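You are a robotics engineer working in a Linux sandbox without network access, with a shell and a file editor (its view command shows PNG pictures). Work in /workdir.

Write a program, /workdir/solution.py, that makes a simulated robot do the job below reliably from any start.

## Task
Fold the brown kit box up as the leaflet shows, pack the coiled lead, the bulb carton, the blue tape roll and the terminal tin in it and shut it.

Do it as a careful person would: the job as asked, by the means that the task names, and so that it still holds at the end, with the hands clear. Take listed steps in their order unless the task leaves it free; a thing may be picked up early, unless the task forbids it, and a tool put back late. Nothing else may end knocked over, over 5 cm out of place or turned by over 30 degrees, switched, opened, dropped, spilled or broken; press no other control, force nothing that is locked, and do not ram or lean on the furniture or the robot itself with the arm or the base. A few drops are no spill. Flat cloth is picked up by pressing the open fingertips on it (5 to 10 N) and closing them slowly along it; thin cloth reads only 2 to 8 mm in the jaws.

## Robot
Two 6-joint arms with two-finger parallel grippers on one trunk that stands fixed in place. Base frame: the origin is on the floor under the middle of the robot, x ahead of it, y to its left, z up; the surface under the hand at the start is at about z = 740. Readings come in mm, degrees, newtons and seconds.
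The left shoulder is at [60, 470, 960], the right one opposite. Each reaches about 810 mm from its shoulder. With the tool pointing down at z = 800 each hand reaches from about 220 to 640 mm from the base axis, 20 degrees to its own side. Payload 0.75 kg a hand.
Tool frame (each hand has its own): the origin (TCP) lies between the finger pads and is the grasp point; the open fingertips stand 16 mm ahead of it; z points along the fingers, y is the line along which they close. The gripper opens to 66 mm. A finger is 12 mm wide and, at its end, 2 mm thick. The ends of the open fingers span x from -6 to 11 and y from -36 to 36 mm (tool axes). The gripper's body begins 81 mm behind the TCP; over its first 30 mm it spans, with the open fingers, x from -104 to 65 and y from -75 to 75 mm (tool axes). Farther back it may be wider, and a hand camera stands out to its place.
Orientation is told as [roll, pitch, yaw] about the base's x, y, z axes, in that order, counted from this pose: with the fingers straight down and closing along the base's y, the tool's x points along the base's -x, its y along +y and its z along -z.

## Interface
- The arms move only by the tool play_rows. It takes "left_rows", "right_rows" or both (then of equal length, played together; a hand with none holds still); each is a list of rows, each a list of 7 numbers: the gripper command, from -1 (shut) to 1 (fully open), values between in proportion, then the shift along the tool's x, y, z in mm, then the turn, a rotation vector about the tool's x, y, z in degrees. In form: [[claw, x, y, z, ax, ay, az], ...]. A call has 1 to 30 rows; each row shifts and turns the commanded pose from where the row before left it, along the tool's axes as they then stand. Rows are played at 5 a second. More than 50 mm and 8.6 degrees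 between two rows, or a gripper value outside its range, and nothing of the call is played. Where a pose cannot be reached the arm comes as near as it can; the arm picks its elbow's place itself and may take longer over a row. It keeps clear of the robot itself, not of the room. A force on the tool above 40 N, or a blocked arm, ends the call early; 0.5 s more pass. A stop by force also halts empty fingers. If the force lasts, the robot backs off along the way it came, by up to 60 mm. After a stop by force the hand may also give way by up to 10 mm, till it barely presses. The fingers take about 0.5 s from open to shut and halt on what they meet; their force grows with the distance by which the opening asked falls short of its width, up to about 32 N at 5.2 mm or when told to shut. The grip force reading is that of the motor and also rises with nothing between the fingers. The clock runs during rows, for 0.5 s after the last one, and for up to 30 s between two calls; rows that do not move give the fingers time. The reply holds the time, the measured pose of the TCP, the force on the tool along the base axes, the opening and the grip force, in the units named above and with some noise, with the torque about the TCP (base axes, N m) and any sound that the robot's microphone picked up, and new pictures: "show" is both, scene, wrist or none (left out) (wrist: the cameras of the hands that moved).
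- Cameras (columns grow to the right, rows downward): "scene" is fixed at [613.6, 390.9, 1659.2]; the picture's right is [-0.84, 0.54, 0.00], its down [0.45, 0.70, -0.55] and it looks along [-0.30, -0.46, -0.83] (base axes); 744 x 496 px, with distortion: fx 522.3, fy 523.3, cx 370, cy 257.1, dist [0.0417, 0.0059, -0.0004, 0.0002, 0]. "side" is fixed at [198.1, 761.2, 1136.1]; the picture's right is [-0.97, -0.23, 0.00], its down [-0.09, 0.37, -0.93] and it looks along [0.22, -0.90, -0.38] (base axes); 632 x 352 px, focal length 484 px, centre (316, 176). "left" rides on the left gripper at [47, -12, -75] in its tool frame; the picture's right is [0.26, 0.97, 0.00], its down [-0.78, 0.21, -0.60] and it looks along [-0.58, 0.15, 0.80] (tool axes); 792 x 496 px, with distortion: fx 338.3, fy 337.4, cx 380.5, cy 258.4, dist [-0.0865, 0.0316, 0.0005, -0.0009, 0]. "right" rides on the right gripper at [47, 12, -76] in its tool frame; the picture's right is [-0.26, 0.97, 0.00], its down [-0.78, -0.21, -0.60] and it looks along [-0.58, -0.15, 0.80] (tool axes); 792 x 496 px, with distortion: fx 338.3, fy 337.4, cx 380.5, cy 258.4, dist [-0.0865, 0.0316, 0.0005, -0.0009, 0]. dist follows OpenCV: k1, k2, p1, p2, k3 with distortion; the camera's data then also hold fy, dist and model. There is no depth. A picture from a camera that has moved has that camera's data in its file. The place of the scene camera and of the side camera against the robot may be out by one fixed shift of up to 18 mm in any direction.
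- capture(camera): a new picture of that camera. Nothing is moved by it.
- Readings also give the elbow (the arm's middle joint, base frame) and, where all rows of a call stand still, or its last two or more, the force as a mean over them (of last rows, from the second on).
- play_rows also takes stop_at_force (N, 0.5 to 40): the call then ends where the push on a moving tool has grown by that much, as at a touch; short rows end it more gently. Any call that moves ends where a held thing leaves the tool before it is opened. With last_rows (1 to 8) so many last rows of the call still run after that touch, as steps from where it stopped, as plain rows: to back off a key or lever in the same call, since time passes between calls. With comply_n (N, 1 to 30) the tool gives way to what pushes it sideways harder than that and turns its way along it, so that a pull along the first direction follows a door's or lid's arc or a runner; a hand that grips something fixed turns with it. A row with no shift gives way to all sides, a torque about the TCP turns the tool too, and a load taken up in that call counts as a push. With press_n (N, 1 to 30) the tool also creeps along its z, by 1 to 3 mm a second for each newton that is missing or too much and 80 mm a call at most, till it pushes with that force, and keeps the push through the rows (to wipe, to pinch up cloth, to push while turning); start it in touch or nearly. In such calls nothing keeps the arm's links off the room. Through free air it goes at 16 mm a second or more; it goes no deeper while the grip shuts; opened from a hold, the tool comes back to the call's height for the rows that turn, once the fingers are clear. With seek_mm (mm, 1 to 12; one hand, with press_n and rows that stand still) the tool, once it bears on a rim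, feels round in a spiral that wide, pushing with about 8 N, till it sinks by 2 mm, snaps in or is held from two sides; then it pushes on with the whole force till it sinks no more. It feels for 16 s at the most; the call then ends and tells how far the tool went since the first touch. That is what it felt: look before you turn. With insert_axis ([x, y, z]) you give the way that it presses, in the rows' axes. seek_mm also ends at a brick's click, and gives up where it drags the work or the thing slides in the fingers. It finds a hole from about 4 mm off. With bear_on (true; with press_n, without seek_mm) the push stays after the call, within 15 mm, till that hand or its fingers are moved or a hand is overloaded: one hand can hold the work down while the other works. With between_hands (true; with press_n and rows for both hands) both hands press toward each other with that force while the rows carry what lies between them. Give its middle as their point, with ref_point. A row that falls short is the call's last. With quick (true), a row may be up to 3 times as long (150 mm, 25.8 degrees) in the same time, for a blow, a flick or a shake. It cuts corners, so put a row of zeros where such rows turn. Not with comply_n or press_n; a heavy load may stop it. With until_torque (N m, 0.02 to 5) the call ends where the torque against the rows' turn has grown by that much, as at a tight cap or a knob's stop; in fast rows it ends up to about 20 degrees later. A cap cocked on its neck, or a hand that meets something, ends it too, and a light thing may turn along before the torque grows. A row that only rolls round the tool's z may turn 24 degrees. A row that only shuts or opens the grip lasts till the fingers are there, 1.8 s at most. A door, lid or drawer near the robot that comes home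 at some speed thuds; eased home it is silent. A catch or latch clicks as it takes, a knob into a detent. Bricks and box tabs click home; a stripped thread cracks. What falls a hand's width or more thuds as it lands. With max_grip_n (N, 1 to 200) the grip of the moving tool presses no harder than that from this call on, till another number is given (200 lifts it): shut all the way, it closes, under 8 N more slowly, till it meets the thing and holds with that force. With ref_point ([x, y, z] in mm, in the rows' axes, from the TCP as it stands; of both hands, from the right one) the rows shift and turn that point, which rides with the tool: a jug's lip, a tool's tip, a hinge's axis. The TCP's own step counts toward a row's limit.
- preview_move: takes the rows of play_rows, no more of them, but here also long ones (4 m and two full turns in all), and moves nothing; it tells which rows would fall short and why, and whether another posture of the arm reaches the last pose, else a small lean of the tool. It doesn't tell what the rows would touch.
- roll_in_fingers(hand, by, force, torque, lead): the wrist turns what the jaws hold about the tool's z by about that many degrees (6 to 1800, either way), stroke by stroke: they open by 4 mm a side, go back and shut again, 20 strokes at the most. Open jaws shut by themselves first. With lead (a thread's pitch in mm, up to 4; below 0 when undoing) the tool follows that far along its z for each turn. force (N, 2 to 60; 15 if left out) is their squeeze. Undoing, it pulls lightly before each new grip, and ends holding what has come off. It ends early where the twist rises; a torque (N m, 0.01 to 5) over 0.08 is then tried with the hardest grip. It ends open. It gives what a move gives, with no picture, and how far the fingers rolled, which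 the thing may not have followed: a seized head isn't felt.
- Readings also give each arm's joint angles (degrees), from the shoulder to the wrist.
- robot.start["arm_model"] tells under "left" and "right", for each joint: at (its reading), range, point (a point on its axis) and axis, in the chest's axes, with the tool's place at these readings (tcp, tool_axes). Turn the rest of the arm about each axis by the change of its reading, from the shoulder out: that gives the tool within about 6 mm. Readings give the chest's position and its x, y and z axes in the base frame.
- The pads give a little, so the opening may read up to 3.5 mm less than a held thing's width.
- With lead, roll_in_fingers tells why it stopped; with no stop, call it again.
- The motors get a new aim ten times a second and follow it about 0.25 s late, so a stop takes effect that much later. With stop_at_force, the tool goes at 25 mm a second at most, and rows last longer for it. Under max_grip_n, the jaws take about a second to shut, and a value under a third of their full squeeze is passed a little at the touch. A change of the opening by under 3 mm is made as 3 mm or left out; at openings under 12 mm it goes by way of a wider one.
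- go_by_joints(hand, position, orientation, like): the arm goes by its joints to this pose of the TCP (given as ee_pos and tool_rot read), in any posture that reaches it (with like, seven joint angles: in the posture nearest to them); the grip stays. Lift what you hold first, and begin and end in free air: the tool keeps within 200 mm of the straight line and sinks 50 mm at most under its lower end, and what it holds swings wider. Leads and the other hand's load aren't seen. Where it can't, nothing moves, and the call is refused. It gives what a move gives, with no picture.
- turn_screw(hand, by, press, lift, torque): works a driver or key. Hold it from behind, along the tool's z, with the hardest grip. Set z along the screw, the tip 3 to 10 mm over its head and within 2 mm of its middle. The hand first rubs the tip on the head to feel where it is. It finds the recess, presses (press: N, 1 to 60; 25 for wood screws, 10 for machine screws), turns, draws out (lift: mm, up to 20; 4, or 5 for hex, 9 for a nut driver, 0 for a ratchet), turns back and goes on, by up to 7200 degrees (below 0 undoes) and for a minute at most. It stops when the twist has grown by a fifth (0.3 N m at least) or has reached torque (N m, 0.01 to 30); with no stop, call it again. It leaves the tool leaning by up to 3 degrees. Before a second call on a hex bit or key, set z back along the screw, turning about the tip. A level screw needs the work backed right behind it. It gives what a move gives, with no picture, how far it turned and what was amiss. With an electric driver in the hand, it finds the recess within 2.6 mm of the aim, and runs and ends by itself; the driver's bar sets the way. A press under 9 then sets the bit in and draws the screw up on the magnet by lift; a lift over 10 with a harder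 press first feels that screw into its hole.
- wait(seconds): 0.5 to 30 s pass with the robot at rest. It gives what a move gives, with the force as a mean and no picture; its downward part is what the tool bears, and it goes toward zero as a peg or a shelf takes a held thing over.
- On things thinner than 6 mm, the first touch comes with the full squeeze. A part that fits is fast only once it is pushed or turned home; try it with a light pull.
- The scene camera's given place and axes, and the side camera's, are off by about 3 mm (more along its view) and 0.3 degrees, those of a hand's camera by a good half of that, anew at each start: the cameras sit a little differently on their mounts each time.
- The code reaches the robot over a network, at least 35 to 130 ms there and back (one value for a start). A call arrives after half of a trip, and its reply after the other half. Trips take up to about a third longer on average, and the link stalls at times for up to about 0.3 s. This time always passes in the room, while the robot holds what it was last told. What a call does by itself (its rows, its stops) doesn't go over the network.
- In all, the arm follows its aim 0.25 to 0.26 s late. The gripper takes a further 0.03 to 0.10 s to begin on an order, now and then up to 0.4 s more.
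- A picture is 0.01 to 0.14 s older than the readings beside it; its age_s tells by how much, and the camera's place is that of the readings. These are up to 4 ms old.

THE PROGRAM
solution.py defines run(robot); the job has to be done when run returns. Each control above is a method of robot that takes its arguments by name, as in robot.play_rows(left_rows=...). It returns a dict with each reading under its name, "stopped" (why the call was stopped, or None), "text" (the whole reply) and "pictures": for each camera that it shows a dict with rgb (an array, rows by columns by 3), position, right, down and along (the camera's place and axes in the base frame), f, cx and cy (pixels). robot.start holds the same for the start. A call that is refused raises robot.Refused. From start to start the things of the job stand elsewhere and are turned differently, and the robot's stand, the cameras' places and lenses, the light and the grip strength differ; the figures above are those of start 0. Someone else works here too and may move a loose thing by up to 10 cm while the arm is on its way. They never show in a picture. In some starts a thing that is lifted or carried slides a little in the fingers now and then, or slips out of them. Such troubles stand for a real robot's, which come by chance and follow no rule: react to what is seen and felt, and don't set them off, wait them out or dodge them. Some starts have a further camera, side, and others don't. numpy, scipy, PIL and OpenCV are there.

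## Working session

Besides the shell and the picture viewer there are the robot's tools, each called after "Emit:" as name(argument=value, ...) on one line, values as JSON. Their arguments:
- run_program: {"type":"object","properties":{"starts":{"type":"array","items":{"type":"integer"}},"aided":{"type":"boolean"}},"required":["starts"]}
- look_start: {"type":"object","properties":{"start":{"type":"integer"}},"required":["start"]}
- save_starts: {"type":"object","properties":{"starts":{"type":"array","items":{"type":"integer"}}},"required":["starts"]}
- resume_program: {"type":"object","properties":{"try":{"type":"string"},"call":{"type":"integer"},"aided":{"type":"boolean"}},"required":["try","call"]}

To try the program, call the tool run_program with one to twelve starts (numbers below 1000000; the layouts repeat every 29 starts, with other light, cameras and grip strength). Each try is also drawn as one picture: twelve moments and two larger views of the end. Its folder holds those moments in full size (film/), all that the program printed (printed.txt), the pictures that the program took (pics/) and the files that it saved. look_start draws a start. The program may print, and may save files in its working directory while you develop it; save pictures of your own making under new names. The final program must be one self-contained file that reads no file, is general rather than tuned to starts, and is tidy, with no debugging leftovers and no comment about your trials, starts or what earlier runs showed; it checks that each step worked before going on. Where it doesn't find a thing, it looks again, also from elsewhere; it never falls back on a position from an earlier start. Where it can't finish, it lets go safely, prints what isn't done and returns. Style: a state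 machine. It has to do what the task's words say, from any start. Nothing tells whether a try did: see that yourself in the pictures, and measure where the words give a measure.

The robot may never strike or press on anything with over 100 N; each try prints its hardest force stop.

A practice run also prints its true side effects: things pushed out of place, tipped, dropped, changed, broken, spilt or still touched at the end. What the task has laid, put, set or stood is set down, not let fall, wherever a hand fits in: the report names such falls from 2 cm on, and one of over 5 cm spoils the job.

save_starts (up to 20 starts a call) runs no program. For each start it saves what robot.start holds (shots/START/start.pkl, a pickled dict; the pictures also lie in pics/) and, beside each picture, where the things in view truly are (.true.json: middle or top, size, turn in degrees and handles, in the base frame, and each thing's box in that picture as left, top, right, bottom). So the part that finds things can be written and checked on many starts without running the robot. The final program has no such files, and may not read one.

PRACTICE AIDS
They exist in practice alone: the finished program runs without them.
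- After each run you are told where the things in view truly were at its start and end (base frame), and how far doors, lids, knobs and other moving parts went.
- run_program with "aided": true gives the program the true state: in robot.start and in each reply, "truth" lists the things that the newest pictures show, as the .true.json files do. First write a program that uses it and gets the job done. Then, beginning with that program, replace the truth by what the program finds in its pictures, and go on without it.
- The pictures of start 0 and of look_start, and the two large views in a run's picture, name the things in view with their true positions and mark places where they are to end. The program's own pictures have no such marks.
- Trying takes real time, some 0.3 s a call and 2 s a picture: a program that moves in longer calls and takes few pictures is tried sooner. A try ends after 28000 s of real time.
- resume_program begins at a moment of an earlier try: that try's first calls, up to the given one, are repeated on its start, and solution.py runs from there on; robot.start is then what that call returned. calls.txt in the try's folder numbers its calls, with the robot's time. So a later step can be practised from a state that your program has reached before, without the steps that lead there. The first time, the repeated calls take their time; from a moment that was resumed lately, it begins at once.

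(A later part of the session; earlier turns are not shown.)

```bash
cd /workdir; cat src/u_job.py | sed -n 1,420p
```

```text
# ---------------------------------------------------------------- the job

F, B = HANDS  # the left hand works at the box's front, the right one at its lid
FAR, NEAR = -1, 1
BODY_X = 212  # at the table's height the fingers keep this far from the robot's middle
CAUGHT = 30  # how far a pinch bends the panel that it takes
# Where the hands pass low beyond the box's ends.
HAND_LANES = np.array([(x, y, TABLE_Z) for y, x0, x1 in ((335, 335, 385), (270, 335, 530), (-410, 400, 450))
                       for x in np.linspace(x0, x1, 5)])
SIDES, WINGS = ([(panel, s) for s in (FAR, NEAR)] for panel in ("side", "wing"))


def place(x, y):
    return pose([x, y, TABLE_Z], rz(180))


def tilted(side, angle, pivot):
    """The motion that rolls the box so that this side comes off the table."""
    return pose([-side * pivot, 0, 0], ry(-side * angle)) @ pose([side * pivot, 0, 0])


def check(condition, complaint):
    if not condition:
        raise Trouble(complaint)


class Bench:
    """What is known of the table, the box and the things, and the moves that all steps share."""

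    def __init__(self, robot):
        self.rig = Rig(robot)
        self.arm, self.faults = self.rig.arm, (Trouble, robot.Refused, np.linalg.LinAlgError)
        self.box, self.angles, self.edge, self.items, self.spots = None, {}, None, {}, None
        self.handle = None  # the front hand's pose in the box's frame while it holds the box
        self.load = None  # the hand that carries a thing, the thing's name, and the hand's pose for setting it down
        self.views = []  # the first pictures, kept till the table is surveyed
        self.unsure = ()  # the creases that the present step is working
        self.middle = 0  # the place along the box that the back hand looks at
        self.attempt = 0

    # ------------------------------------------------------------ moves

    def way_to(self, hand, T, height):
        start = raised(self.arm[hand].aim, height)
        return [start] + swing(hand, start, raised(T, height)) + [T]

    def go(self, hand, T, gap, height=110):
        """Up, across and down to T."""
        way = self.way_to(hand, T, height)
        self.rig.move({hand: way}, gaps={hand: [self.arm[hand].gap] + [gap] * (len(way) - 1)})

    def shift(self, hand, *v, speed=25.0):
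        self.rig.move({hand: shifted(self.arm[hand].aim, *v)}, speed)

    def lookout(self, hand, height=200):
        """A pose on the hand's own side from which it sees the box."""
        s = SIGN[hand]
        x, y, _ = apply(self.box, [30, self.middle if hand == B else 0, 0])
        return within_reach(hand, aimed([x, y - s * (height - 45), TABLE_Z + height], 78 * s, 90))

    def park(self, hand):
        self.go(hand, aimed([330, -400 * SIGN[hand], TABLE_Z + 240], 0, 90), OPEN)

    def hold(self, hand, point, heading, dip=60, roll=0, force=10, above=15):
        """Presses on a point of the box with two fingertips."""
        T = self.box @ aimed([*point, CARD][:3], heading, dip, roll)
        self.go(hand, shifted(T, 0, 0, above), 0)
        self.rig.settle(hand, within=1.5)
        self.rig.move({hand: T}, 6)
        self.rig.bear(hand, force)

    def let_up(self, hand):
        self.rig.bear(hand, 0)
        self.shift(hand, 0, 0, 20, speed=8)

    def pinch(self, hand, least=0.6, most=3.5):
        check(least < self.rig.grip(hand, 0, 4) < most, "a pinch missed the card")

    def let_go(self, hand, gap=OPEN, back=45):
        self.rig.grip(hand, gap)
        self.handle = None if hand == F else self.handle
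        self.rig.move({hand: self.arm[hand].aim @ pose([0, 0, -back])}, 12)

    def release_all(self):
        """Sets down what is carried and takes both hands off the work."""
        load, self.load, self.handle = self.load, None, None
        if load:
            hand, name, T = load
            self.rig.wait(1)
            if self.arm[hand].width > 20:
                self.go(hand, shifted(T, 0, 0, 8), 0, 73)
                self.rig.move({hand: T}, 3)
            self.items[name] = pose([*self.arm[hand].at[:2, 3], TABLE_Z], self.items[name][:3, :3])
        for hand in (B, F):
            arm = self.arm[hand]
            if arm.push.any():
                self.rig.bear(hand, 0)
            arm.trim[:] = 0
            self.rig.grip(hand, min(OPEN, arm.width + 14), max_grip_n=200)
            if arm.aim[2, 3] < TABLE_Z + 170:
                back = arm.aim @ pose([0, 0, -70])
                self.rig.move({hand: back if inverse(hand, back)[1] > 1 else shifted(arm.aim, 0, 0, 45)}, 10)

    def recover(self):
        self.release_all()
        if self.edge is not None:
            self.look(*self.unsure)

    # ------------------------------------------------------------ looking

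    def views_from(self, poses):
        for hand, T in poses:
            self.go(hand, T, OPEN)
            if self.arm[hand].width < OPEN - 3:
                self.rig.grip(hand, OPEN)
            yield self.rig.picture(hand)

    def look(self, *unsure, hands=HANDS):
        """Finds the box and its creases anew with the free hands, searching for the unsure creases' angles."""
        hands = hands if self.handle is None else [B]
        near = [[(26, 6)]] + [[(0, 0), (26, 6)]] * bool(unsure)
        for height, plans in ((200, near), (280, [[(156, 36), (91, 12)]]), (330, [[(221, 66), (91, 12)]])):
            views = list(self.views_from([(h, self.lookout(h, height)) for h in hands]))
            fits = [find_box(views, self.box, self.angles, unsure, plan) for plan in plans]
            misfit, box, angles = min(fits, key=lambda fit: fit[0])
            if misfit < 0.06:
                self.box = box
                self.angles.update({crease: angles[crease] for name in unsure for crease in stances(name)[0]})
                if self.handle is not None:
                    self.handle = inv(box) @ self.arm[F].aim
                return
        raise Trouble("the box isn't to be seen")

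    def overhead(self, hand, x, y):
        """A pose from which a hand looks down on the table round this place."""
        return within_reach(hand, aimed([x, y, TABLE_Z + 260], 0, 97))

    def scan_poses(self, hand, wide):
        places = [(320, 250), (320, 450)] + wide * [(470, 560), (520, 350), (520, 170), (330, 60)]
        return [(hand, self.overhead(hand, x, -y * SIGN[hand])) for x, y in places]

    def hunt(self, name):
        """Searches the whole table for a thing."""
        for hand in HANDS:
            self.park(OTHER[hand])
            for view in self.views_from(self.scan_poses(hand, True)):
                item = best_sighting([view], ITEMS[name])
                if item is not None:
                    self.items[name] = item
                    return
        raise Trouble(f"the {name} isn't to be seen")

    # ------------------------------------------------------------ moving things

    def hand_for(self, name):
        return F if self.items[name][1, 3] > 0 else B

    def plan_carry(self, hand, name, destinations, height):
        """The best grasp (in the thing's frame) that has room and a destination in reach, the width there, and that pose."""
        arm, item = self.arm[hand], self.items[name]
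        rim = apply(self.box, placed(RIM, self.angles))
        obstacles = np.vstack([rim[rim[:, 2] > TABLE_Z + 5]]
                              + [apply(T, item_corners(ITEMS[other])) for other, T in self.items.items() if other != name])
        for grasp, width, cost in item_grasps(arm, item, ITEMS[name]):
            if not in_the_way(grasp, min(OPEN, width + 32), obstacles):
                for goal in destinations(hand, item, grasp, cost):
                    if arm.reaches(goal, raised(goal, height + 7), raised(goal @ pose([0, 0, -65]), 95), spare=4):
                        return inv(item) @ grasp, width, goal
        raise Trouble(f"the {name} can't be reached")

    def look_closely(self, hand, name):
        """Finds a thing anew from just above it, and tells whether it lay where it was expected."""
        kind, item = ITEMS[name], self.items[name]
        seen = best_sighting([self.rig.picture(hand)], kind, item)
        if seen is None:
            seen = best_sighting(self.views_from([(hand, self.overhead(hand, *item[:2, 3]))]), kind)
        if seen is None:
            self.hunt(name)
            raise Trouble(f"the {name} has been moved")
        twist = 0 if kind.length == kind.width else wrap(2 * (yaw_of(seen) - yaw_of(item))) / 2
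        self.items[name] = pose(seen[:3, 3], rz(yaw_of(item) + twist))
        return norm((seen - item)[:2, 3]) < 6 and abs(twist) < 8

    def carry_item(self, name, destinations, height):
        """Takes a thing to the first of the hand poses that destinations gives for a grasp, and sets it down there."""
        kind, hand, planned = ITEMS[name], self.hand_for(name), None
        for _ in range(5):
            item = self.items[name]
            if planned is None or norm((item - planned)[:2, 3]) > 12 or abs(wrap(yaw_of(item) - yaw_of(planned))) > 20:
                planned, (grasp, width, goal) = item, self.plan_carry(hand, name, destinations, height)
            self.go(hand, item @ grasp @ pose([0, 0, -50]), OPEN, 95)
            self.rig.settle(hand, within=2)
            if self.look_closely(hand, name):
                break
        grasp = self.items[name] @ grasp
        self.rig.move({hand: grasp @ pose([0, 0, -kind.band[1] - 2])}, 10, gaps={hand: min(OPEN, width + 32)})
        self.rig.settle(hand, within=1)
        self.rig.move({hand: grasp}, 5)
        if self.arm[hand].miss[2] > 3:
            self.rig.settle(hand, within=3, tries=2)
        check(self.arm[hand].miss[2] < 6, f"the hand came down on the {name}")
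        check(width - 6 < self.rig.grip(hand, 0, 8, max_grip_n=14) < 63, f"the hand missed the {name}")
        self.load = hand, name, grasp
        self.go(hand, raised(goal, height + 7), 0, height + 7)
        self.load = hand, name, goal
        self.rig.settle(hand, within=2)
        self.rig.move({hand: shifted(goal, 0, 0, 7)}, 10)
        self.rig.settle(hand, within=1.5, tries=2)
        self.rig.move({hand: goal}, 3)
        check(self.arm[hand].width > width - 8, f"the {name} slipped")
        self.load, self.items[name] = None, goal @ inv(grasp) @ self.items[name]
        self.rig.grip(hand, min(OPEN, self.arm[hand].width + 8), max_grip_n=200)
        self.rig.move({hand: raised(goal @ pose([0, 0, -65]), 70)}, 10)
        self.rig.grip(hand, OPEN)
        seen = best_sighting([self.rig.picture(hand)], kind, self.items[name])
        check(seen is not None, f"the {name} isn't where it was set down")
        self.items[name] = seen

    def set_aside(self, name, keep_free):
        """Moves a thing to the nearest bare spot that is clear of these points and easy to reach."""
        def destinations(hand, item, grasp, _):
            others = np.array([T[:3, 3] for other, T in self.items.items() if other != name])
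            spots = self.spots[(distance_to(self.spots, keep_free) > 68) & (distance_to(self.spots, others) > 88)
                               & (abs(norm((self.spots - shoulder(hand))[:, :2], axis=1) - 420) < 130)]
            for spot in sorted(spots, key=lambda p: norm(p - item[:3, 3])):
                yield pose(spot, rz(heading_from(hand, spot) - heading_from(hand, item[:3, 3]))) @ pose(-item[:3, 3]) @ grasp
        self.carry_item(name, destinations, 40)

    def handy(self, name):
        grasps = item_grasps(self.arm[self.hand_for(name)], self.items[name], ITEMS[name])
        return next(grasps, (0, 0, np.inf))[2] <= 10

    # ------------------------------------------------------------ moving the box

    def at_edge(self, distance, y, farthest=600):
        """A place for the box by the table's edge; the farther off that is, the more toward the back hand."""
        x = self.edge[0, 3]
        return self.edge @ pose([np.clip(farthest - x, 36, distance), y - np.clip(x - 250, 0, 45), 0], rz(180))

    def on_table(self, x, y):
        """A place for the box with enough of its base on the table."""
        return place(max(x, self.edge[0, 3] + 62), y)

    def inland(self):
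        return (inv(self.edge) @ self.box)[0, 3]

    def drag(self, goal):
        """Slides the flat blank with both hands pressed on it."""
        boxes = [blend(self.box, goal, s) for s in np.linspace(0, 1, 5)]
        ways = {h: [pointing(h, apply(box, [0, 10 + 160 * SIGN[h], CARD])) for box in boxes] for h in HANDS}
        for h in HANDS:
            self.go(h, shifted(ways[h][0], 0, 0, 12), 0)
        self.rig.settle(*HANDS, within=2)
        self.rig.move({h: ways[h][0] for h in HANDS}, 4)
        travel = {h: norm((way[-1] - way[0])[:3, 3]) + 1 for h, way in ways.items()}
        for h in HANDS:  # the hand that is the pivot mustn't hold the other one back
            self.rig.bear(h, 2.5 + 6.5 * travel[h] / max(travel.values()))
        self.rig.move({h: ways[h][1:] for h in HANDS}, 7, 2)
        for h in HANDS:
            self.rig.bear(h, 0)
        self.rig.move({h: shifted(self.arm[h].aim, 0, 0, 30) for h in HANDS}, 8)
        self.box = goal

    def slide_box(self, goal):
        for _ in range(7):
            self.look()
            off = inv(goal) @ self.box
            if abs(off[0, 3]) < 7 and abs(off[1, 3]) < 15 and abs(yaw_of(off)) < 2.5:
                return
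            self.drag(blend(self.box, goal, min(1.2, 40 / (abs(yaw_of(off)) + 1))))
        raise Trouble("the flat box doesn't follow the hands")

    def take_box(self):
        """Pinches the box at its front, by the finished wall or else by the raised inner wall."""
        if self.angles.get("front", 0) > 80:
            handle = aimed([0, -82.85, 20], 90, 90, -90)
            self.go(F, self.box @ shifted(handle, 0, 0, 45), 28)
            self.rig.settle(F, within=2)
            self.rig.move({F: self.box @ handle}, 10)
            self.rig.settle(F)
            self.pinch(F, 5, 10)
        else:
            handle = folded("inner", {"top": 48}) @ aimed(panel_point("inner", 0, 25, CARD / 2), 85, 0, -90)
            self.go(F, self.box @ shifted(handle, 0, -32, 0), 58)
            self.rig.settle(F, within=2)
            self.rig.move({F: self.box @ handle}, 8)
            self.rig.settle(F, within=2)
            self.pinch(F)
            self.angles["top"] = 48
        self.handle = handle

    def carry_box(self, goal):
        if self.handle is None:
            if self.angles.get("front", 0) < 25 and abs(yaw_of(inv(goal) @ self.box)) > 15:
                self.slide_box(self.on_table(385, 0))
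            self.take_box()
        for _ in range(3):
            self.rig.move({F: goal @ self.handle}, 8, 2)
            self.box = goal
            self.look()
            if norm((self.box - goal)[:2, 3]) < 7 and abs(wrap(yaw_of(self.box) - yaw_of(goal))) < 3:
                return
        raise Trouble("the box doesn't follow the hand")

    def leave_box(self, goal, *unsure):
        """Sees to it that the box stands about there with the hands off it."""
        if norm((self.box - goal)[:2, 3]) > 25 or abs(wrap(yaw_of(self.box) - yaw_of(goal))) > 6:
            self.carry_box(goal)
        if self.handle is not None:
            self.let_go(F, 36, 60)
            self.look(*unsure)

    # ------------------------------------------------------------ working creases

    def catch(self, hand, name, grasp, box, gap, reach, drop):
        """Pinches a flat panel of the tilted box, coming in from beside it."""
        T = box @ folded(name, {name: CAUGHT}) @ grasp
        inside = shifted(T, 0, 0, -drop)
        self.go(hand, shifted(inside, *(box[:3, :2] @ PANELS[name][2] * reach)), gap, 130)
        self.rig.settle(hand, within=2)
        self.rig.move({hand: [inside, T]}, 6)
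        self.rig.settle(hand, within=2)
        self.pinch(hand, most=7)

    def crank(self, hand, name, grasp, *angles):
        """Rolls the pinched panel about its crease, against the table."""
        way = [a for start, end in zip(angles, angles[1:]) for a in np.linspace(start, end, 6)]
        self.rig.move({hand: [self.box @ folded(name, {name: a}) @ grasp for a in way]}, 8)

    def overfold(self, hand, name, along, heading, goal):
        """Presses a raised panel far beyond upright, so that it springs back to upright."""
        def way(start, end):
            return [raised(self.box @ behind(name, a, depth_of(name) - 11, along, aimed([0, 0, 0], heading, 55)[:3, :3]), 9)
                    for a in np.linspace(start, end, 2 + int(abs(end - start) / 8))]
        forth, back = way(min(self.angles[name], 75) - 14, goal), way(goal, 75)
        self.go(hand, shifted(forth[0], *(self.box[:3, :2] @ PANELS[name][2] * 14)), OPEN)
        self.rig.settle(hand, within=2.5, tries=3)
        self.rig.move({hand: forth}, 8)
        for _ in range(8):
            if pressed_angle(name, inv(self.box) @ self.arm[hand].at) > goal - 4:
                break
            self.rig.settle(hand, tries=1)
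        self.rig.wait(10)
        self.arm[hand].trim[:] = 0
        self.rig.move({hand: back + [raised(back[-1], 90)]}, 10)
        self.angles[name] = 90
        self.angles.update({ear: -24 for ear, (parent, *_) in PANELS.items() if parent == name})  # the table has bent them back


class Job(Bench):
    """The steps. Each checks its work and raises Trouble if it has to be done again."""

    def find_blank(self):
        shift = 40 * self.attempt
        poses = [(h, aimed([380, -(290 - shift) * SIGN[h], TABLE_Z + 350 - shift], 80 * SIGN[h], 90)) for h in HANDS]
        self.views = list(self.views_from(poses))
        found = [(*lock_on(v, search_box([v], pose([430, 0, TABLE_Z]), {}, 260, 180)), v) for v in self.views]
        rim, box, view = max(found, key=lambda sighting: len(sighting[0][0]))
        check(len(rim[0]) > 70, "the flat box isn't to be seen")
        self.box = levelled(box, view)
        if self.box[0, 0] > 0 and not isinstance(self.rig.robot, Mirror):
            self.rig.mirror()
            return "find the flat box"

    def calibrate_arms(self):
        views = list(self.views)
        for hand in HANDS:
            self.park(OTHER[hand])
            views += self.views_from((hand, T) for T in survey_poses(hand, apply(self.box, [0, 40 + 30 * self.attempt, 0])))
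        errors, self.box, agreeing = calibrate(views, self.box)
        check(agreeing >= 5 - self.attempt // 2, "the pictures of the flat box don't agree")
        for hand, arm in self.arm.items():
            arm.base, arm.offset, arm.mount = errors[hand]
        for view in views:
            view.pose = view.camera(*errors[view.hand])
        self.views = views

    def survey_table(self):
        for hand in (B, F):
            self.views += self.views_from(self.scan_poses(hand, self.attempt > 0))
        edge = find_table_edge(self.views)
        check(edge is not None, "the table's edge isn't to be seen")
        for name, kind in ITEMS.items():
            self.items[name] = best_sighting(self.views, kind)
            check(self.items[name] is not None, f"the {name} isn't to be seen")
        spots = bare_spots(self.views)
        self.edge, self.spots, self.views = edge, spots[(spots[:, 0] > edge[0, 3] + 60) & (spots[:, 0] < 610)], []

    def make_room(self):
        """Sets aside what lies where the box will be moved, and what is hard to reach."""
        stations = [self.at_edge(72, 0), self.at_edge(86, -20, 378), place(460, 15)]
        blank = placed(np.vstack([RIM, FACES]), {})
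        swept = np.vstack([apply(blend(a, b, s), blank) for a, b in zip([self.box] + stations, stations)
                           for s in (0, 0.3, 0.7, 1)] + [HAND_LANES])
        for name in sorted(ITEMS, key=lambda name: -abs(self.items[name][1, 3])):
            if distance_to(self.items[name][None, :3, 3], swept)[0] < 55 or not self.handy(name):
                self.park(OTHER[self.hand_for(name)])
                self.set_aside(name, swept)

    def lay_over_edge(self):
        self.slide_box(self.at_edge(72, 0))

    def crease_front(self):
        """Seesaws the blank on the table's edge, pinches the lifted front end and bends it at the wall's top."""
        if self.angles.get("top", 0) > 35:
            return
        if self.attempt:
            self.lay_over_edge()
        pivot = self.inland()
        press = self.box @ aimed([pivot + 34, 50, 8], -45, 60, 90)
        back = max(0, BODY_X + 2 * self.attempt - self.arm[B].reading_at(press)[0, 3])
        press, lever = shifted(press, back, 0, 0), 34 - back
        self.go(B, press, 0)
        self.rig.settle(B)
        self.shift(B, 0, 0, -4 - 0.36 * lever - 2 * self.attempt, speed=2)
        self.rig.settle(B, tries=2)
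        check(self.arm[B].miss[2] < 3, "the blank doesn't tip")
        tipped = self.box @ tilted(FAR, 18, pivot)
```

```bash
cd /workdir; cat src/u_job.py | sed -n 420,780p
```

```text
        tipped = self.box @ tilted(FAR, 18, pivot)
        rim, seen = lock_on(self.rig.picture(F), tipped)
        if len(rim[0]) > 60:  # it may have slid on the edge
            slide = pose([*(inv(tipped) @ seen)[:2, 3], 0], rz(yaw_of(inv(tipped) @ seen)))
            self.box, tipped = self.box @ slide, tipped @ slide
        grasp, self.unsure = aimed(panel_point("top", -25, 1, CARD / 2), 85, 0, -90), ["front"]
        # Card that is pinched across the crease works itself out; fingers that stop short would bend the next crease.
        self.catch(F, "top", grasp @ pose([0, 0, 3]), tipped, 54, 62, 0)
        self.rig.move({F: self.box @ folded("top", {"top": 60}) @ grasp, B: shifted(press, 0, 0, 15)}, 4, 3)
        check(self.arm[F].miss[2] < 10, "the wrong crease gives")
        self.go(B, self.lookout(B), OPEN)
        self.crank(F, "top", grasp, 60, 100, 50)
        self.handle, self.angles["top"] = folded("top", {"top": 50}) @ grasp, 50

    def raise_panel(self, name, station, along, heading, peak=100):
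        """Tilts the box with the front hand so that the other one can pinch a panel and bend it up."""
        if self.angles.get(name, 0) > 35:
            return
        self.middle, tilt = 0 if name in SIDES else 150, 17 + 3 * self.attempt
        side, self.unsure = FAR if name == "flap" else name[1], [name]
        self.carry_box(station)
        pivot = 86 if side == NEAR else min(86, self.inland())
        self.rig.move({F: self.box @ tilted(side, tilt, pivot) @ self.handle}, 5, 2)
        grasp = aimed(panel_point(name, along, depth_of(name) - 27, CARD / 2), heading, 0, -90 * side)
        self.catch(B, name, grasp, self.box @ tilted(side, tilt, pivot), OPEN, 30, 8)
        steps = np.linspace(0, 1, 5)[1:]
        boxes = [self.box @ tilted(side, tilt * (1 - s), pivot) for s in steps]
        self.rig.move({F: [box @ self.handle for box in boxes],
                       B: [box @ folded(name, {name: CAUGHT + 35 * s}) @ grasp for box, s in zip(boxes, steps)]}, 5)
        self.crank(B, name, grasp, CAUGHT + 35, peak, 0.7 * peak)
        self.let_go(B)
        self.angles[name] = 0.55 * peak - 8
        self.look()

    def stand_up(self, names, station, worker, along, held):
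        """Overfolds two raised panels while the other hand holds the box down."""
        s, self.unsure = SIGN[worker], names
        self.leave_box(station, *names)
        self.hold(OTHER[worker], (0, held), 90 * s, 58)
        for name in names:
            if self.angles[name] < 84:
                self.overfold(worker, name, along, -90 * s, 152 + 4 * self.attempt)
        self.let_up(OTHER[worker])
        self.look(*names)
        check(min(self.angles[name] for name in names) > 80, "a wall doesn't stay up")

    def flatten_front(self):
        """Presses the inner wall down again; the ears have to pass just over its crease."""
        way = [self.box @ aimed(apply(folded("top", {"top": a}), [0, -170, 4]), 90, 90 - a / 3) for a in (70, 50, 30, 10, -8)]
        self.go(F, way[0], 0, 90)
        self.rig.move({F: way[1:]}, 6)
        self.rig.bear(F, 9)
        self.rig.wait(5 + 5 * self.attempt)
        self.let_up(F)
        self.angles["top"] = 15

    def lead_ear_in(self, name):
        """One finger holds the flat wall down while the other sweeps an ear in over its edge; it ends between them."""
        def pivoted(ear, gap):
            R = ear_grasp(name, 93, ear)[:3, :3]
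            return self.box @ pose(vec(name[1] * 57, -123, CARD) + R[:, 1] * np.sign(R[2, 1]) * gap / 2, R)
        keys = [(-20, OPEN), (-20, 48), (-10, 38), (0, 29), (12, 14)]
        self.go(F, shifted(pivoted(*keys[0]), 0, 0, 12), OPEN, 90)
        self.rig.settle(F, within=2)
        self.rig.move({F: pivoted(*keys[0])}, 6)
        self.rig.bear(F, 7 + self.attempt)
        self.rig.move({F: [pivoted(*key) for key in keys[1:]]}, 2, 3, {F: [gap for _, gap in keys[1:]]})
        self.rig.bear(F, 0)

    def fold_ear(self, hand, name, peak, seconds, rest):
        """Pinches an ear, swings it in to its peak angle and holds it there, so that it springs back to its rest angle."""
        def way(start, end):
            return [self.box @ ear_grasp(name, 88, a) for a in np.linspace(start, end, 2 + int(abs(end - start) / 4))[1:]]
        start = self.angles[name]
        if hand == F and start < 24:
            self.lead_ear_in(name)
            start = 24
            self.rig.move({F: self.box @ ear_grasp(name, 88, start)}, 8)
        else:
            self.go(hand, self.box @ ear_grasp(name, 88, start), OPEN, 90)
        self.rig.settle(hand, within=2)
        self.pinch(hand)
        self.rig.move({hand: way(start, max(start, 30))})
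        check(self.arm[hand].width < 2.6, "an ear has caught on the flat wall")  # that twists the fingers apart
        self.angles[name] = 40
        arc = way(max(start, 30), 115) + list(takewhile(self.arm[hand].reaches, way(115, peak)))
        self.rig.move({hand: arc})
        self.rig.wait(seconds)
        check(self.arm[hand].width > 0.6, "an ear slipped")
        self.angles[name] = rest
        self.rig.move({hand: arc[-2:-12:-1]})
        self.rig.grip(hand, 36)
        self.rig.move({hand: raised(self.arm[hand].aim, 90)})

    def fold_ears(self, hand):
        t = int(SIGN[hand])
        self.leave_box(self.on_table(385, 0))
        self.hold(OTHER[hand], (0, -50 * t), 90 * t)
        for name in [("ear", s, t) for s in (FAR, NEAR) if self.angles["ear", s, t] < 60]:
            if hand == F:
                self.flatten_front()
                self.fold_ear(F, name, 140, 5, 81)
            else:  # back ears that stand out would wedge the back wall
                self.fold_ear(B, name, 150, 25, 88)
        self.let_up(OTHER[hand])
        self.look()

    def raise_front(self):
        """Lifts the front wall by the inner wall, so that both stand up for the fingers to get behind."""
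        self.take_box()
        grasp = inv(folded("inner", {"top": 48})) @ self.handle

        def way(angles):
            return [self.box @ folded("inner", {"front": a, "top": b}) @ grasp for a, b in angles]
        self.rig.move({F: way((a, 48 - 0.3 * a) for a in range(7, 85, 7))}, 8)
        self.rig.wait(3)
        self.rig.move({F: way((a, 60 - 0.45 * a) for a in range(77, 44, -7))}, 8)
        self.let_go(F)
        self.angles.update(front=42, top=35, inner=0)

    def sweep_inner(self):
        """With one finger behind the front wall, the other sweeps the inner wall over and down."""
        def key(front, inner, dip):
            foot, inward = vec(-85.7, CARD / 2), vec(sind(front), cosd(front))
            crease = foot + 55 * vec(-cosd(front), sind(front))
            upper = crease + 42 * vec(sind(inner), cosd(inner)) + 2 * vec(-cosd(inner), sind(inner))
            return *upper, ((upper - foot) @ inward + 1) / cosd(front - dip), dip

        def stroke(*keys):
            way = [self.box @ aimed([-15, y - gap / 2 * sind(dip), z - gap / 2 * cosd(dip)], 90, dip, -90)
                   for y, z, gap, dip in keys]
            self.rig.move({F: way}, 5, 4, {F: [gap for _, _, gap, _ in keys]})
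        if self.angles.get("inner", 0) > 15:  # it has sprung open, and the fingers straddle it at once
            self.go(F, self.box @ aimed([-15, -140, 30], 90, 42, -90), 54)
            stroke(*[(-49 - 40 * cosd(front), 41 + 40 * sind(front), 54, 42) for front in (20, 40, 60)], key(85, 45, 30))
        else:
            self.go(F, self.box @ aimed([-15, -168, 44], 90, 40, -90), 14)
            stroke((-160, 50, 14, 40), (-120, 64, 22, 36), key(85, 45, 30))
        self.arm[F].push = -4 * UP
        for keys in ([key(88, 70, 38), key(88, 95, 48)], [key(88, 120, 60)], [key(88, 140, 72)], [key(89, 160, 84)]):
            stroke(*keys)
        self.rig.move({F: self.box @ aimed([-15, -76, 11], 90, 93, -90)}, 3, 3)
        self.angles.update({"front": 90, "top": 86, "inner": 93, **{name: 90 for name in SIDES}})
        self.angles.update({("ear", s, -1): 90 for s in (FAR, NEAR)})
        self.rock_wall(-15)

    def rock_wall(self, x):
        """Pinches the doubled wall and rocks it, which works the inner wall's tabs toward their slots."""
        self.rig.grip(F, 0, 6, max_grip_n=200)
        self.arm[F].push = 0 * UP
        for rocks in range(8):
            if self.rig.clicks >= 2 or rocks >= 3 and self.arm[F].width < 8:
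                break
            for dip in (80, 96):
                self.rig.move({F: self.box @ aimed([x, -86 + self.arm[F].width / 2, 14], 90, dip, -90)}, spin=3)
        check(5 < self.arm[F].width < 10, "the inner wall doesn't close up")
        self.rig.grip(F, 30)
        self.shift(F, 0, 0, 65)

    def wipe_wall(self, x):
        """Strokes down the doubled wall with a light grip, which draws the inner wall down close to the outer one."""
        T = self.box @ aimed([x, -82.5, 26], 90, 90, -90)
        self.go(F, shifted(T, 0, 0, 45), 28)
        self.rig.settle(F, within=2)
        self.rig.move({F: T}, 10)
        self.rig.settle(F)
        self.rig.grip(F, 0, 10, max_grip_n=8)
        self.rig.bear(F, 22)
        self.rig.bear(F, 0)

    def press_wall(self, x, y, force):
        self.hold(F, (x, y, 55), 90, 90, -90, force, 8)
        self.let_up(F)

    def roll_in(self):
        """Folds the front wall up and over the ears, and works at it till its tabs click into their slots."""
        self.unsure = ["front"]
        if self.angles.get("front", 0) < 80:
            flat = max(self.angles.get("front", 0), self.angles.get("inner", 0)) < 25
            if flat:
                self.leave_box(self.on_table(385, 0))
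            self.hold(B, (0, 26), -95, 66, 180)
            if flat:
                self.raise_front()
            self.sweep_inner()
        for x in (-15, -45, 45):
            if self.rig.clicks < 2:
                self.press_wall(x, -81.5, 13 + 2 * self.attempt)
            if self.rig.clicks < 2:
                self.look("front", hands=[F])
                check(self.angles["front"] > 80, "the front wall has sprung open")
                self.wipe_wall(x)
                self.rock_wall(x)
        if self.arm[B].push.any():
            self.let_up(B)
        self.look()
        check(self.rig.clicks >= 2, "the tabs haven't clicked home")

    def pack(self, name):
        def destinations(_, item, grasp, cost):
            for side in (1, -1) if cost < 25 else ():
                slot = self.box @ pose([*ITEMS[name].slot, CARD], rz(90 + 90 * side - atand(grasp[1, 1], grasp[0, 1])))
                yield slot @ pose(-item[:3, 3]) @ grasp
        self.middle = 60
        self.leave_box(self.on_table(378, 0))
        self.park(OTHER[self.hand_for(name)])
        if not self.handy(name):
            self.set_aside(name, apply(self.box, placed(FACES, self.angles)))
        self.carry_item(name, destinations, 66)
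        check((abs((inv(self.box) @ self.items[name])[:2, 3]) < 50).all(), f"the {name} isn't in the box")

    def hold_by_tin(self):
        self.hold(F, (*(inv(self.box) @ self.items["terminal tin"])[:2, 3], 22.5), 90, 60, 180, 12)

    def lift_lid(self):
        """The front hand holds the box down; the other one lifts the lid by its flap, so that the back wall's crease gives."""
        self.middle = 150
        self.leave_box(self.on_table(378, 0))
        self.look("flap")
        self.unsure = ["lid"]
        if self.angles.get("back", 0) > 10:
            return
        self.hold_by_tin()
        grasp = aimed(panel_point("flap", 0, 19, CARD / 2), -90, 0, 90)

        def way(angles):
            return [self.box @ folded("flap", {"back": b, "flap": f}) @ grasp for b, f in angles]
        T, = way([(0, self.angles["flap"] + 3)])
        self.go(B, T @ pose([0, 0, -40]), 28)
        self.rig.settle(B, within=2)
        self.rig.move({B: T}, 8)
        self.pinch(B)
        arc = way((back, min(60, 76 - back / 3)) for back in range(4, 69, 4))
        self.rig.move({B: arc}, 9)
        self.rig.wait(5)
        self.rig.move({B: arc[-2:8:-1]}, 9)
        self.let_go(B)
        self.angles.update(back=16, lid=11)

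    def push_lid(self):
        """The back hand gets under the lid and pushes the back wall up and the lid over; the other stays the box."""
        def behind_lid(back, lid, along, dip):
            return self.box @ aimed(apply(folded("lid", {"back": back, "lid": lid}), [0, along, -2]), -90, dip, 90)
        lid = np.clip(self.angles["lid"], 20, 58)
        if self.angles["back"] + self.angles["lid"] > 60:
            self.back_up(F, 25)
        elif not self.arm[F].push.any():
            self.hold_by_tin()
        way = [behind_lid(back, 0, along, dip) for back, along, dip in
               ((11, 275, 30), (20, 265, 18), (27, 245, 12), (36, 235, 12), (45, 215, 12), (50, 190, 18), (30, 168, 32),
                (13, 150, 42), (15, 132, 42), (30, 125, 42), (50, 124, 42), (70, 124, 42), (89, 126, 40))]
        self.go(B, shifted(way[0], *(self.box[:3, 1] * 95)), 0, 200)
        self.rig.settle(B, within=3, tries=2)
        self.rig.move({B: way}, 8)
        self.rig.wait(10)
        if self.arm[F].push.any():
            self.rig.move({B: way[-2:-4:-1]}, 8)
            self.let_up(F)
            self.rig.move({F: [self.box @ aimed(p, 90, 60, 180) for p in ([20, -40, 70], [0, -130, 90])]})
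            self.back_up(F, 25)
            self.rig.move({B: way[-2:]}, 8)
        self.rig.settle(B, within=2, tries=2)
        self.rig.move({B: [behind_lid(88, lid, along, 30) for along in (145, 190, 245)]}, 10)
        self.rig.move({B: [behind_lid(90, a, 245, 32) for a in np.linspace(lid, 62, 7)]}, 8)
        self.rig.settle(B, within=2)
        self.rig.move({F: self.box @ shifted(inv(self.box) @ self.arm[F].aim, 0, -40, 20)})
        self.angles.update(back=89, lid=62)

    def back_up(self, hand, height):
        """Sets the shut fingertips against the wall on the hand's own side."""
        s = SIGN[hand]
        T = self.box @ aimed([0, 87.5 * s, height], -90 * s, 40, 90 * s)
        self.go(hand, shifted(T, *(self.box[:3, 1] * 15 * s)), 0, 60)
        self.rig.settle(hand, within=2, tries=2)
        self.rig.move({hand: T}, 4)

    def shut(self):
        """The front hand straddles the lid's edge, bends the flap in and lowers it; the other backs the box."""
        def key(slope, flap, lever=25, off=0):
            angles = {"back": 90, "lid": 90 - slope, "flap": flap}
            upper = apply(folded("lid", angles), [0, 282, -1 - off])
            lower = apply(folded("flap", angles), panel_point("flap", 0, lever, -1 - off))
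            return self.box @ aimed((upper + lower) / 2, 90, atand(*(upper - lower)[1:]), -90), norm(upper - lower)

        def stroke(*keys):
            self.rig.move({F: [T for T, _ in keys]}, 4, 4, {F: [gap for _, gap in keys]})
        self.unsure = ["lid"]
        if self.angles["back"] + self.angles["lid"] < 100:
            self.leave_box(self.on_table(378, 0), "lid")
        self.push_lid()
        before = self.box
        self.look(hands=[F])
        check(norm((self.box - before)[:2, 3]) < 20, "the box has slid away")
        self.go(F, *key(28, 58, off=10), 150)
        self.rig.settle(F, within=2)
        stroke(key(28, 58), key(28, 70))
        self.rig.move({B: self.arm[B].aim @ pose([0, 0, -130])})
        self.back_up(B, 45)
        stroke(*[key(28, flap) for flap in range(80, 121, 10)])
        self.rig.settle(F, within=2, tries=2)
        stroke(key(23, 120), key(18, 120), key(14.5, 116))
        check(self.arm[F].miss[2] < 8, "the flap doesn't go in")
        stroke(key(12, 110, 19), key(10, 104, 14))
        stroke(*[(self.box @ aimed([0, -62 - 20 * sind(dip), z - 20 * cosd(dip)], 90, dip, -90), 40)
                 for z, dip in ((74, 66), (63, 76), (55, 84))])
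        self.rig.wait(12)
        self.let_go(B, 0)
        self.shift(F, 0, 0, 25, speed=8)
        self.press_wall(0, -82.5, 12)
        self.middle = 60
        self.angles.update(back=88, lid=92, flap=88)
        self.look("lid")
        check(self.angles["lid"] > 80, "the lid doesn't stay shut")


ATTEMPTS = 5
STEPS = {
    "find the flat box": Job.find_blank,
    "calibrate the arms": Job.calibrate_arms,
    "survey the table": Job.survey_table,
    "make room": Job.make_room,
    "lay the blank over the table's edge": Job.lay_over_edge,
    "get hold of the blank": Job.crease_front,
    "raise the far side": lambda job: job.raise_panel(("side", FAR), job.at_edge(86, -20, 378), 30, -52),
    "raise the near side": lambda job: job.raise_panel(("side", NEAR), place(460, 15), 30, -175),
    "stand the sides up": lambda job: job.stand_up(SIDES, job.on_table(380, 0), F, -45, 50),
    "fold the front ears in": lambda job: job.fold_ears(F),
    "fold the back ears in": lambda job: job.fold_ears(B),
    "roll the front wall in": Job.roll_in,
    "raise the far wing": lambda job: job.raise_panel(("wing", FAR), job.at_edge(90, 80, 385), 225, -45),
    "raise the near wing": lambda job: job.raise_panel(("wing", NEAR), place(460, 120), 225, -175),
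    "raise the flap": lambda job: job.raise_panel("flap", job.on_table(380, 60), -20, -70, 120),
    "stand the wings up": lambda job: job.stand_up(WINGS, job.on_table(380, 60), B, 250, 160),
    **{f"pack the {name}": lambda job, name=name: job.pack(name) for name in ITEMS},
    "lift the lid": Job.lift_lid,
    "shut the box": Job.shut}


def work(job, state):
    """Runs the state machine: a step leads on to the next, names another, or is tried again after a new look."""
    states = list(STEPS) + ["done"]
    while state != "done" and job.attempt < ATTEMPTS:
        try:
            if job.attempt:
                job.recover()
            state, job.attempt, job.unsure = STEPS[state](job) or states[states.index(state) + 1], 0, ()
        except job.faults as trouble:
            print(f"{state}: {trouble}")
            job.attempt += 1
    if state != "done":
        with suppress(*job.faults):
            job.release_all()
            for hand in HANDS:
                job.park(hand)
        print("Not done:", "; ".join(states[states.index(state):-1]))


def run(robot):
    work(Job(robot), "find the flat box")
```

```bash
cd /workdir; ls -la --time-style=full-iso runs/084_start173/pics | awk '{print $9}' | tr '\n' ' '; echo; awk '$2>770 && $2<900' runs/084_start173/calls.txt | tr '\n' ';'; echo; cat runs/084_start173/pics/$(ls runs/084_start173/pics | grep json | sed -n 40p)
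```

```text
 . .. 000_left.json 000_left.png 000_right.json 000_right.png 000_scene.json 000_scene.png 000_side.json 000_side.png 002_left.json 002_left.png 005_right.json 005_right.png 009_left.json 009_left.png 012_left.json 012_left.png 014_left.json 014_left.png 017_left.json 017_left.png 020_left.json 020_left.png 026_right.json 026_right.png 029_right.json 029_right.png 031_right.json 031_right.png 034_right.json 034_right.png 037_right.json 037_right.png 040_right.json 040_right.png 042_right.json 042_right.png 045_left.json 045_left.png 047_left.json 047_left.png 051_left.json 051_left.png 054_left.json 054_left.png 067_left.json 067_left.png 071_left.json 071_left.png 089_left.json 089_left.png 092_left.json 092_left.png 094_right.json 094_right.png 107_left.json 107_left.png 110_right.json 110_right.png 119_left.json 119_left.png 131_right.json 131_right.png 146_right.json 146_right.png 149_right.json 149_right.png 163_right.json 163_right.png 166_right.json 166_right.png 171_left.json 171_left.png 173_right.json 173_right.png 199_left.json 199_left.png 201_right.json 201_right.png 256_left.json 256_left.png 258_right.json 258_right.png 286_left.json 286_left.png 288_right.json 288_right.png 326_left.json 326_left.png 330_right.json 330_right.png 336_right.json 336_right.png 350_right.json 350_right.png 353_right.json 353_right.png 367_right.json 367_right.png 370_right.json 370_right.png 385_left.json 385_left.png 387_right.json 387_right.png 394_right.json 394_right.png 405_right.json 405_right.png 409_left.json 409_left.png 412_right.json 412_right.png 437_left.json 437_left.png 439_right.json 439_right.png 445_right.json 445_right.png 450_left.json 450_left.png 452_right.json 452_right.png 457_left.json 457_left.png 473_left.json 473_left.png 479_left.json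 479_left.png 494_left.json 494_left.png 499_left.json 499_left.png 512_left.json 512_left.png 516_right.json 516_right.png 535_right.json 535_right.png 537_left.json 537_left.png 540_right.json 540_right.png 579_left.json 579_left.png 603_left.json 603_left.png 605_right.json 605_right.png 
335 771.4 s play_rows;336 773.4 s play_rows;337 778.0 s play_rows;338 778.1 s capture;339 782.3 s play_rows;340 782.4 s capture;341 790.6 s play_rows;342 792.2 s play_rows;343 793.7 s play_rows;344 794.5 s play_rows;345 795.7 s play_rows;346 795.8 s capture;347 799.0 s play_rows;348 803.8 s play_rows;349 805.8 s play_rows;350 806.6 s play_rows;351 808.4 s play_rows;352 810.6 s play_rows;353 815.6 s play_rows;354 817.4 s play_rows;355 818.8 s play_rows;356 824.0 s play_rows;357 824.1 s capture;358 826.2 s play_rows;359 827.8 s play_rows;360 831.8 s play_rows;361 831.8 s capture;362 833.0 s play_rows;363 833.1 s capture;364 842.6 s play_rows;365 843.4 s play_rows;366 844.1 s play_rows;367 844.9 s play_rows;368 845.7 s play_rows;369 846.7 s play_rows;370 847.5 s play_rows;371 848.6 s play_rows;372 850.0 s play_rows;373 853.8 s play_rows;374 857.8 s play_rows;375 858.6 s play_rows;376 869.2 s wait;377 873.2 s play_rows;378 876.8 s play_rows;379 877.6 s play_rows;380 878.4 s play_rows;381 882.3 s play_rows;382 892.9 s wait;383 896.9 s play_rows;384 898.3 s play_rows;385 899.5 s play_rows;
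{"position": [357.4, 201.9, 1033.6], "right": [0.8938, 0.4453, -0.052], "down": [0.3764, -0.6824, 0.6266], "along": [0.2436, -0.5796, -0.7777], "f": 338.3, "cx": 380.5, "cy": 258.4, "fy": 337.4, "dist": [-0.0865, 0.0316, 0.0005, -0.0009, 0], "model": "radial", "age_s": 0.034}
```

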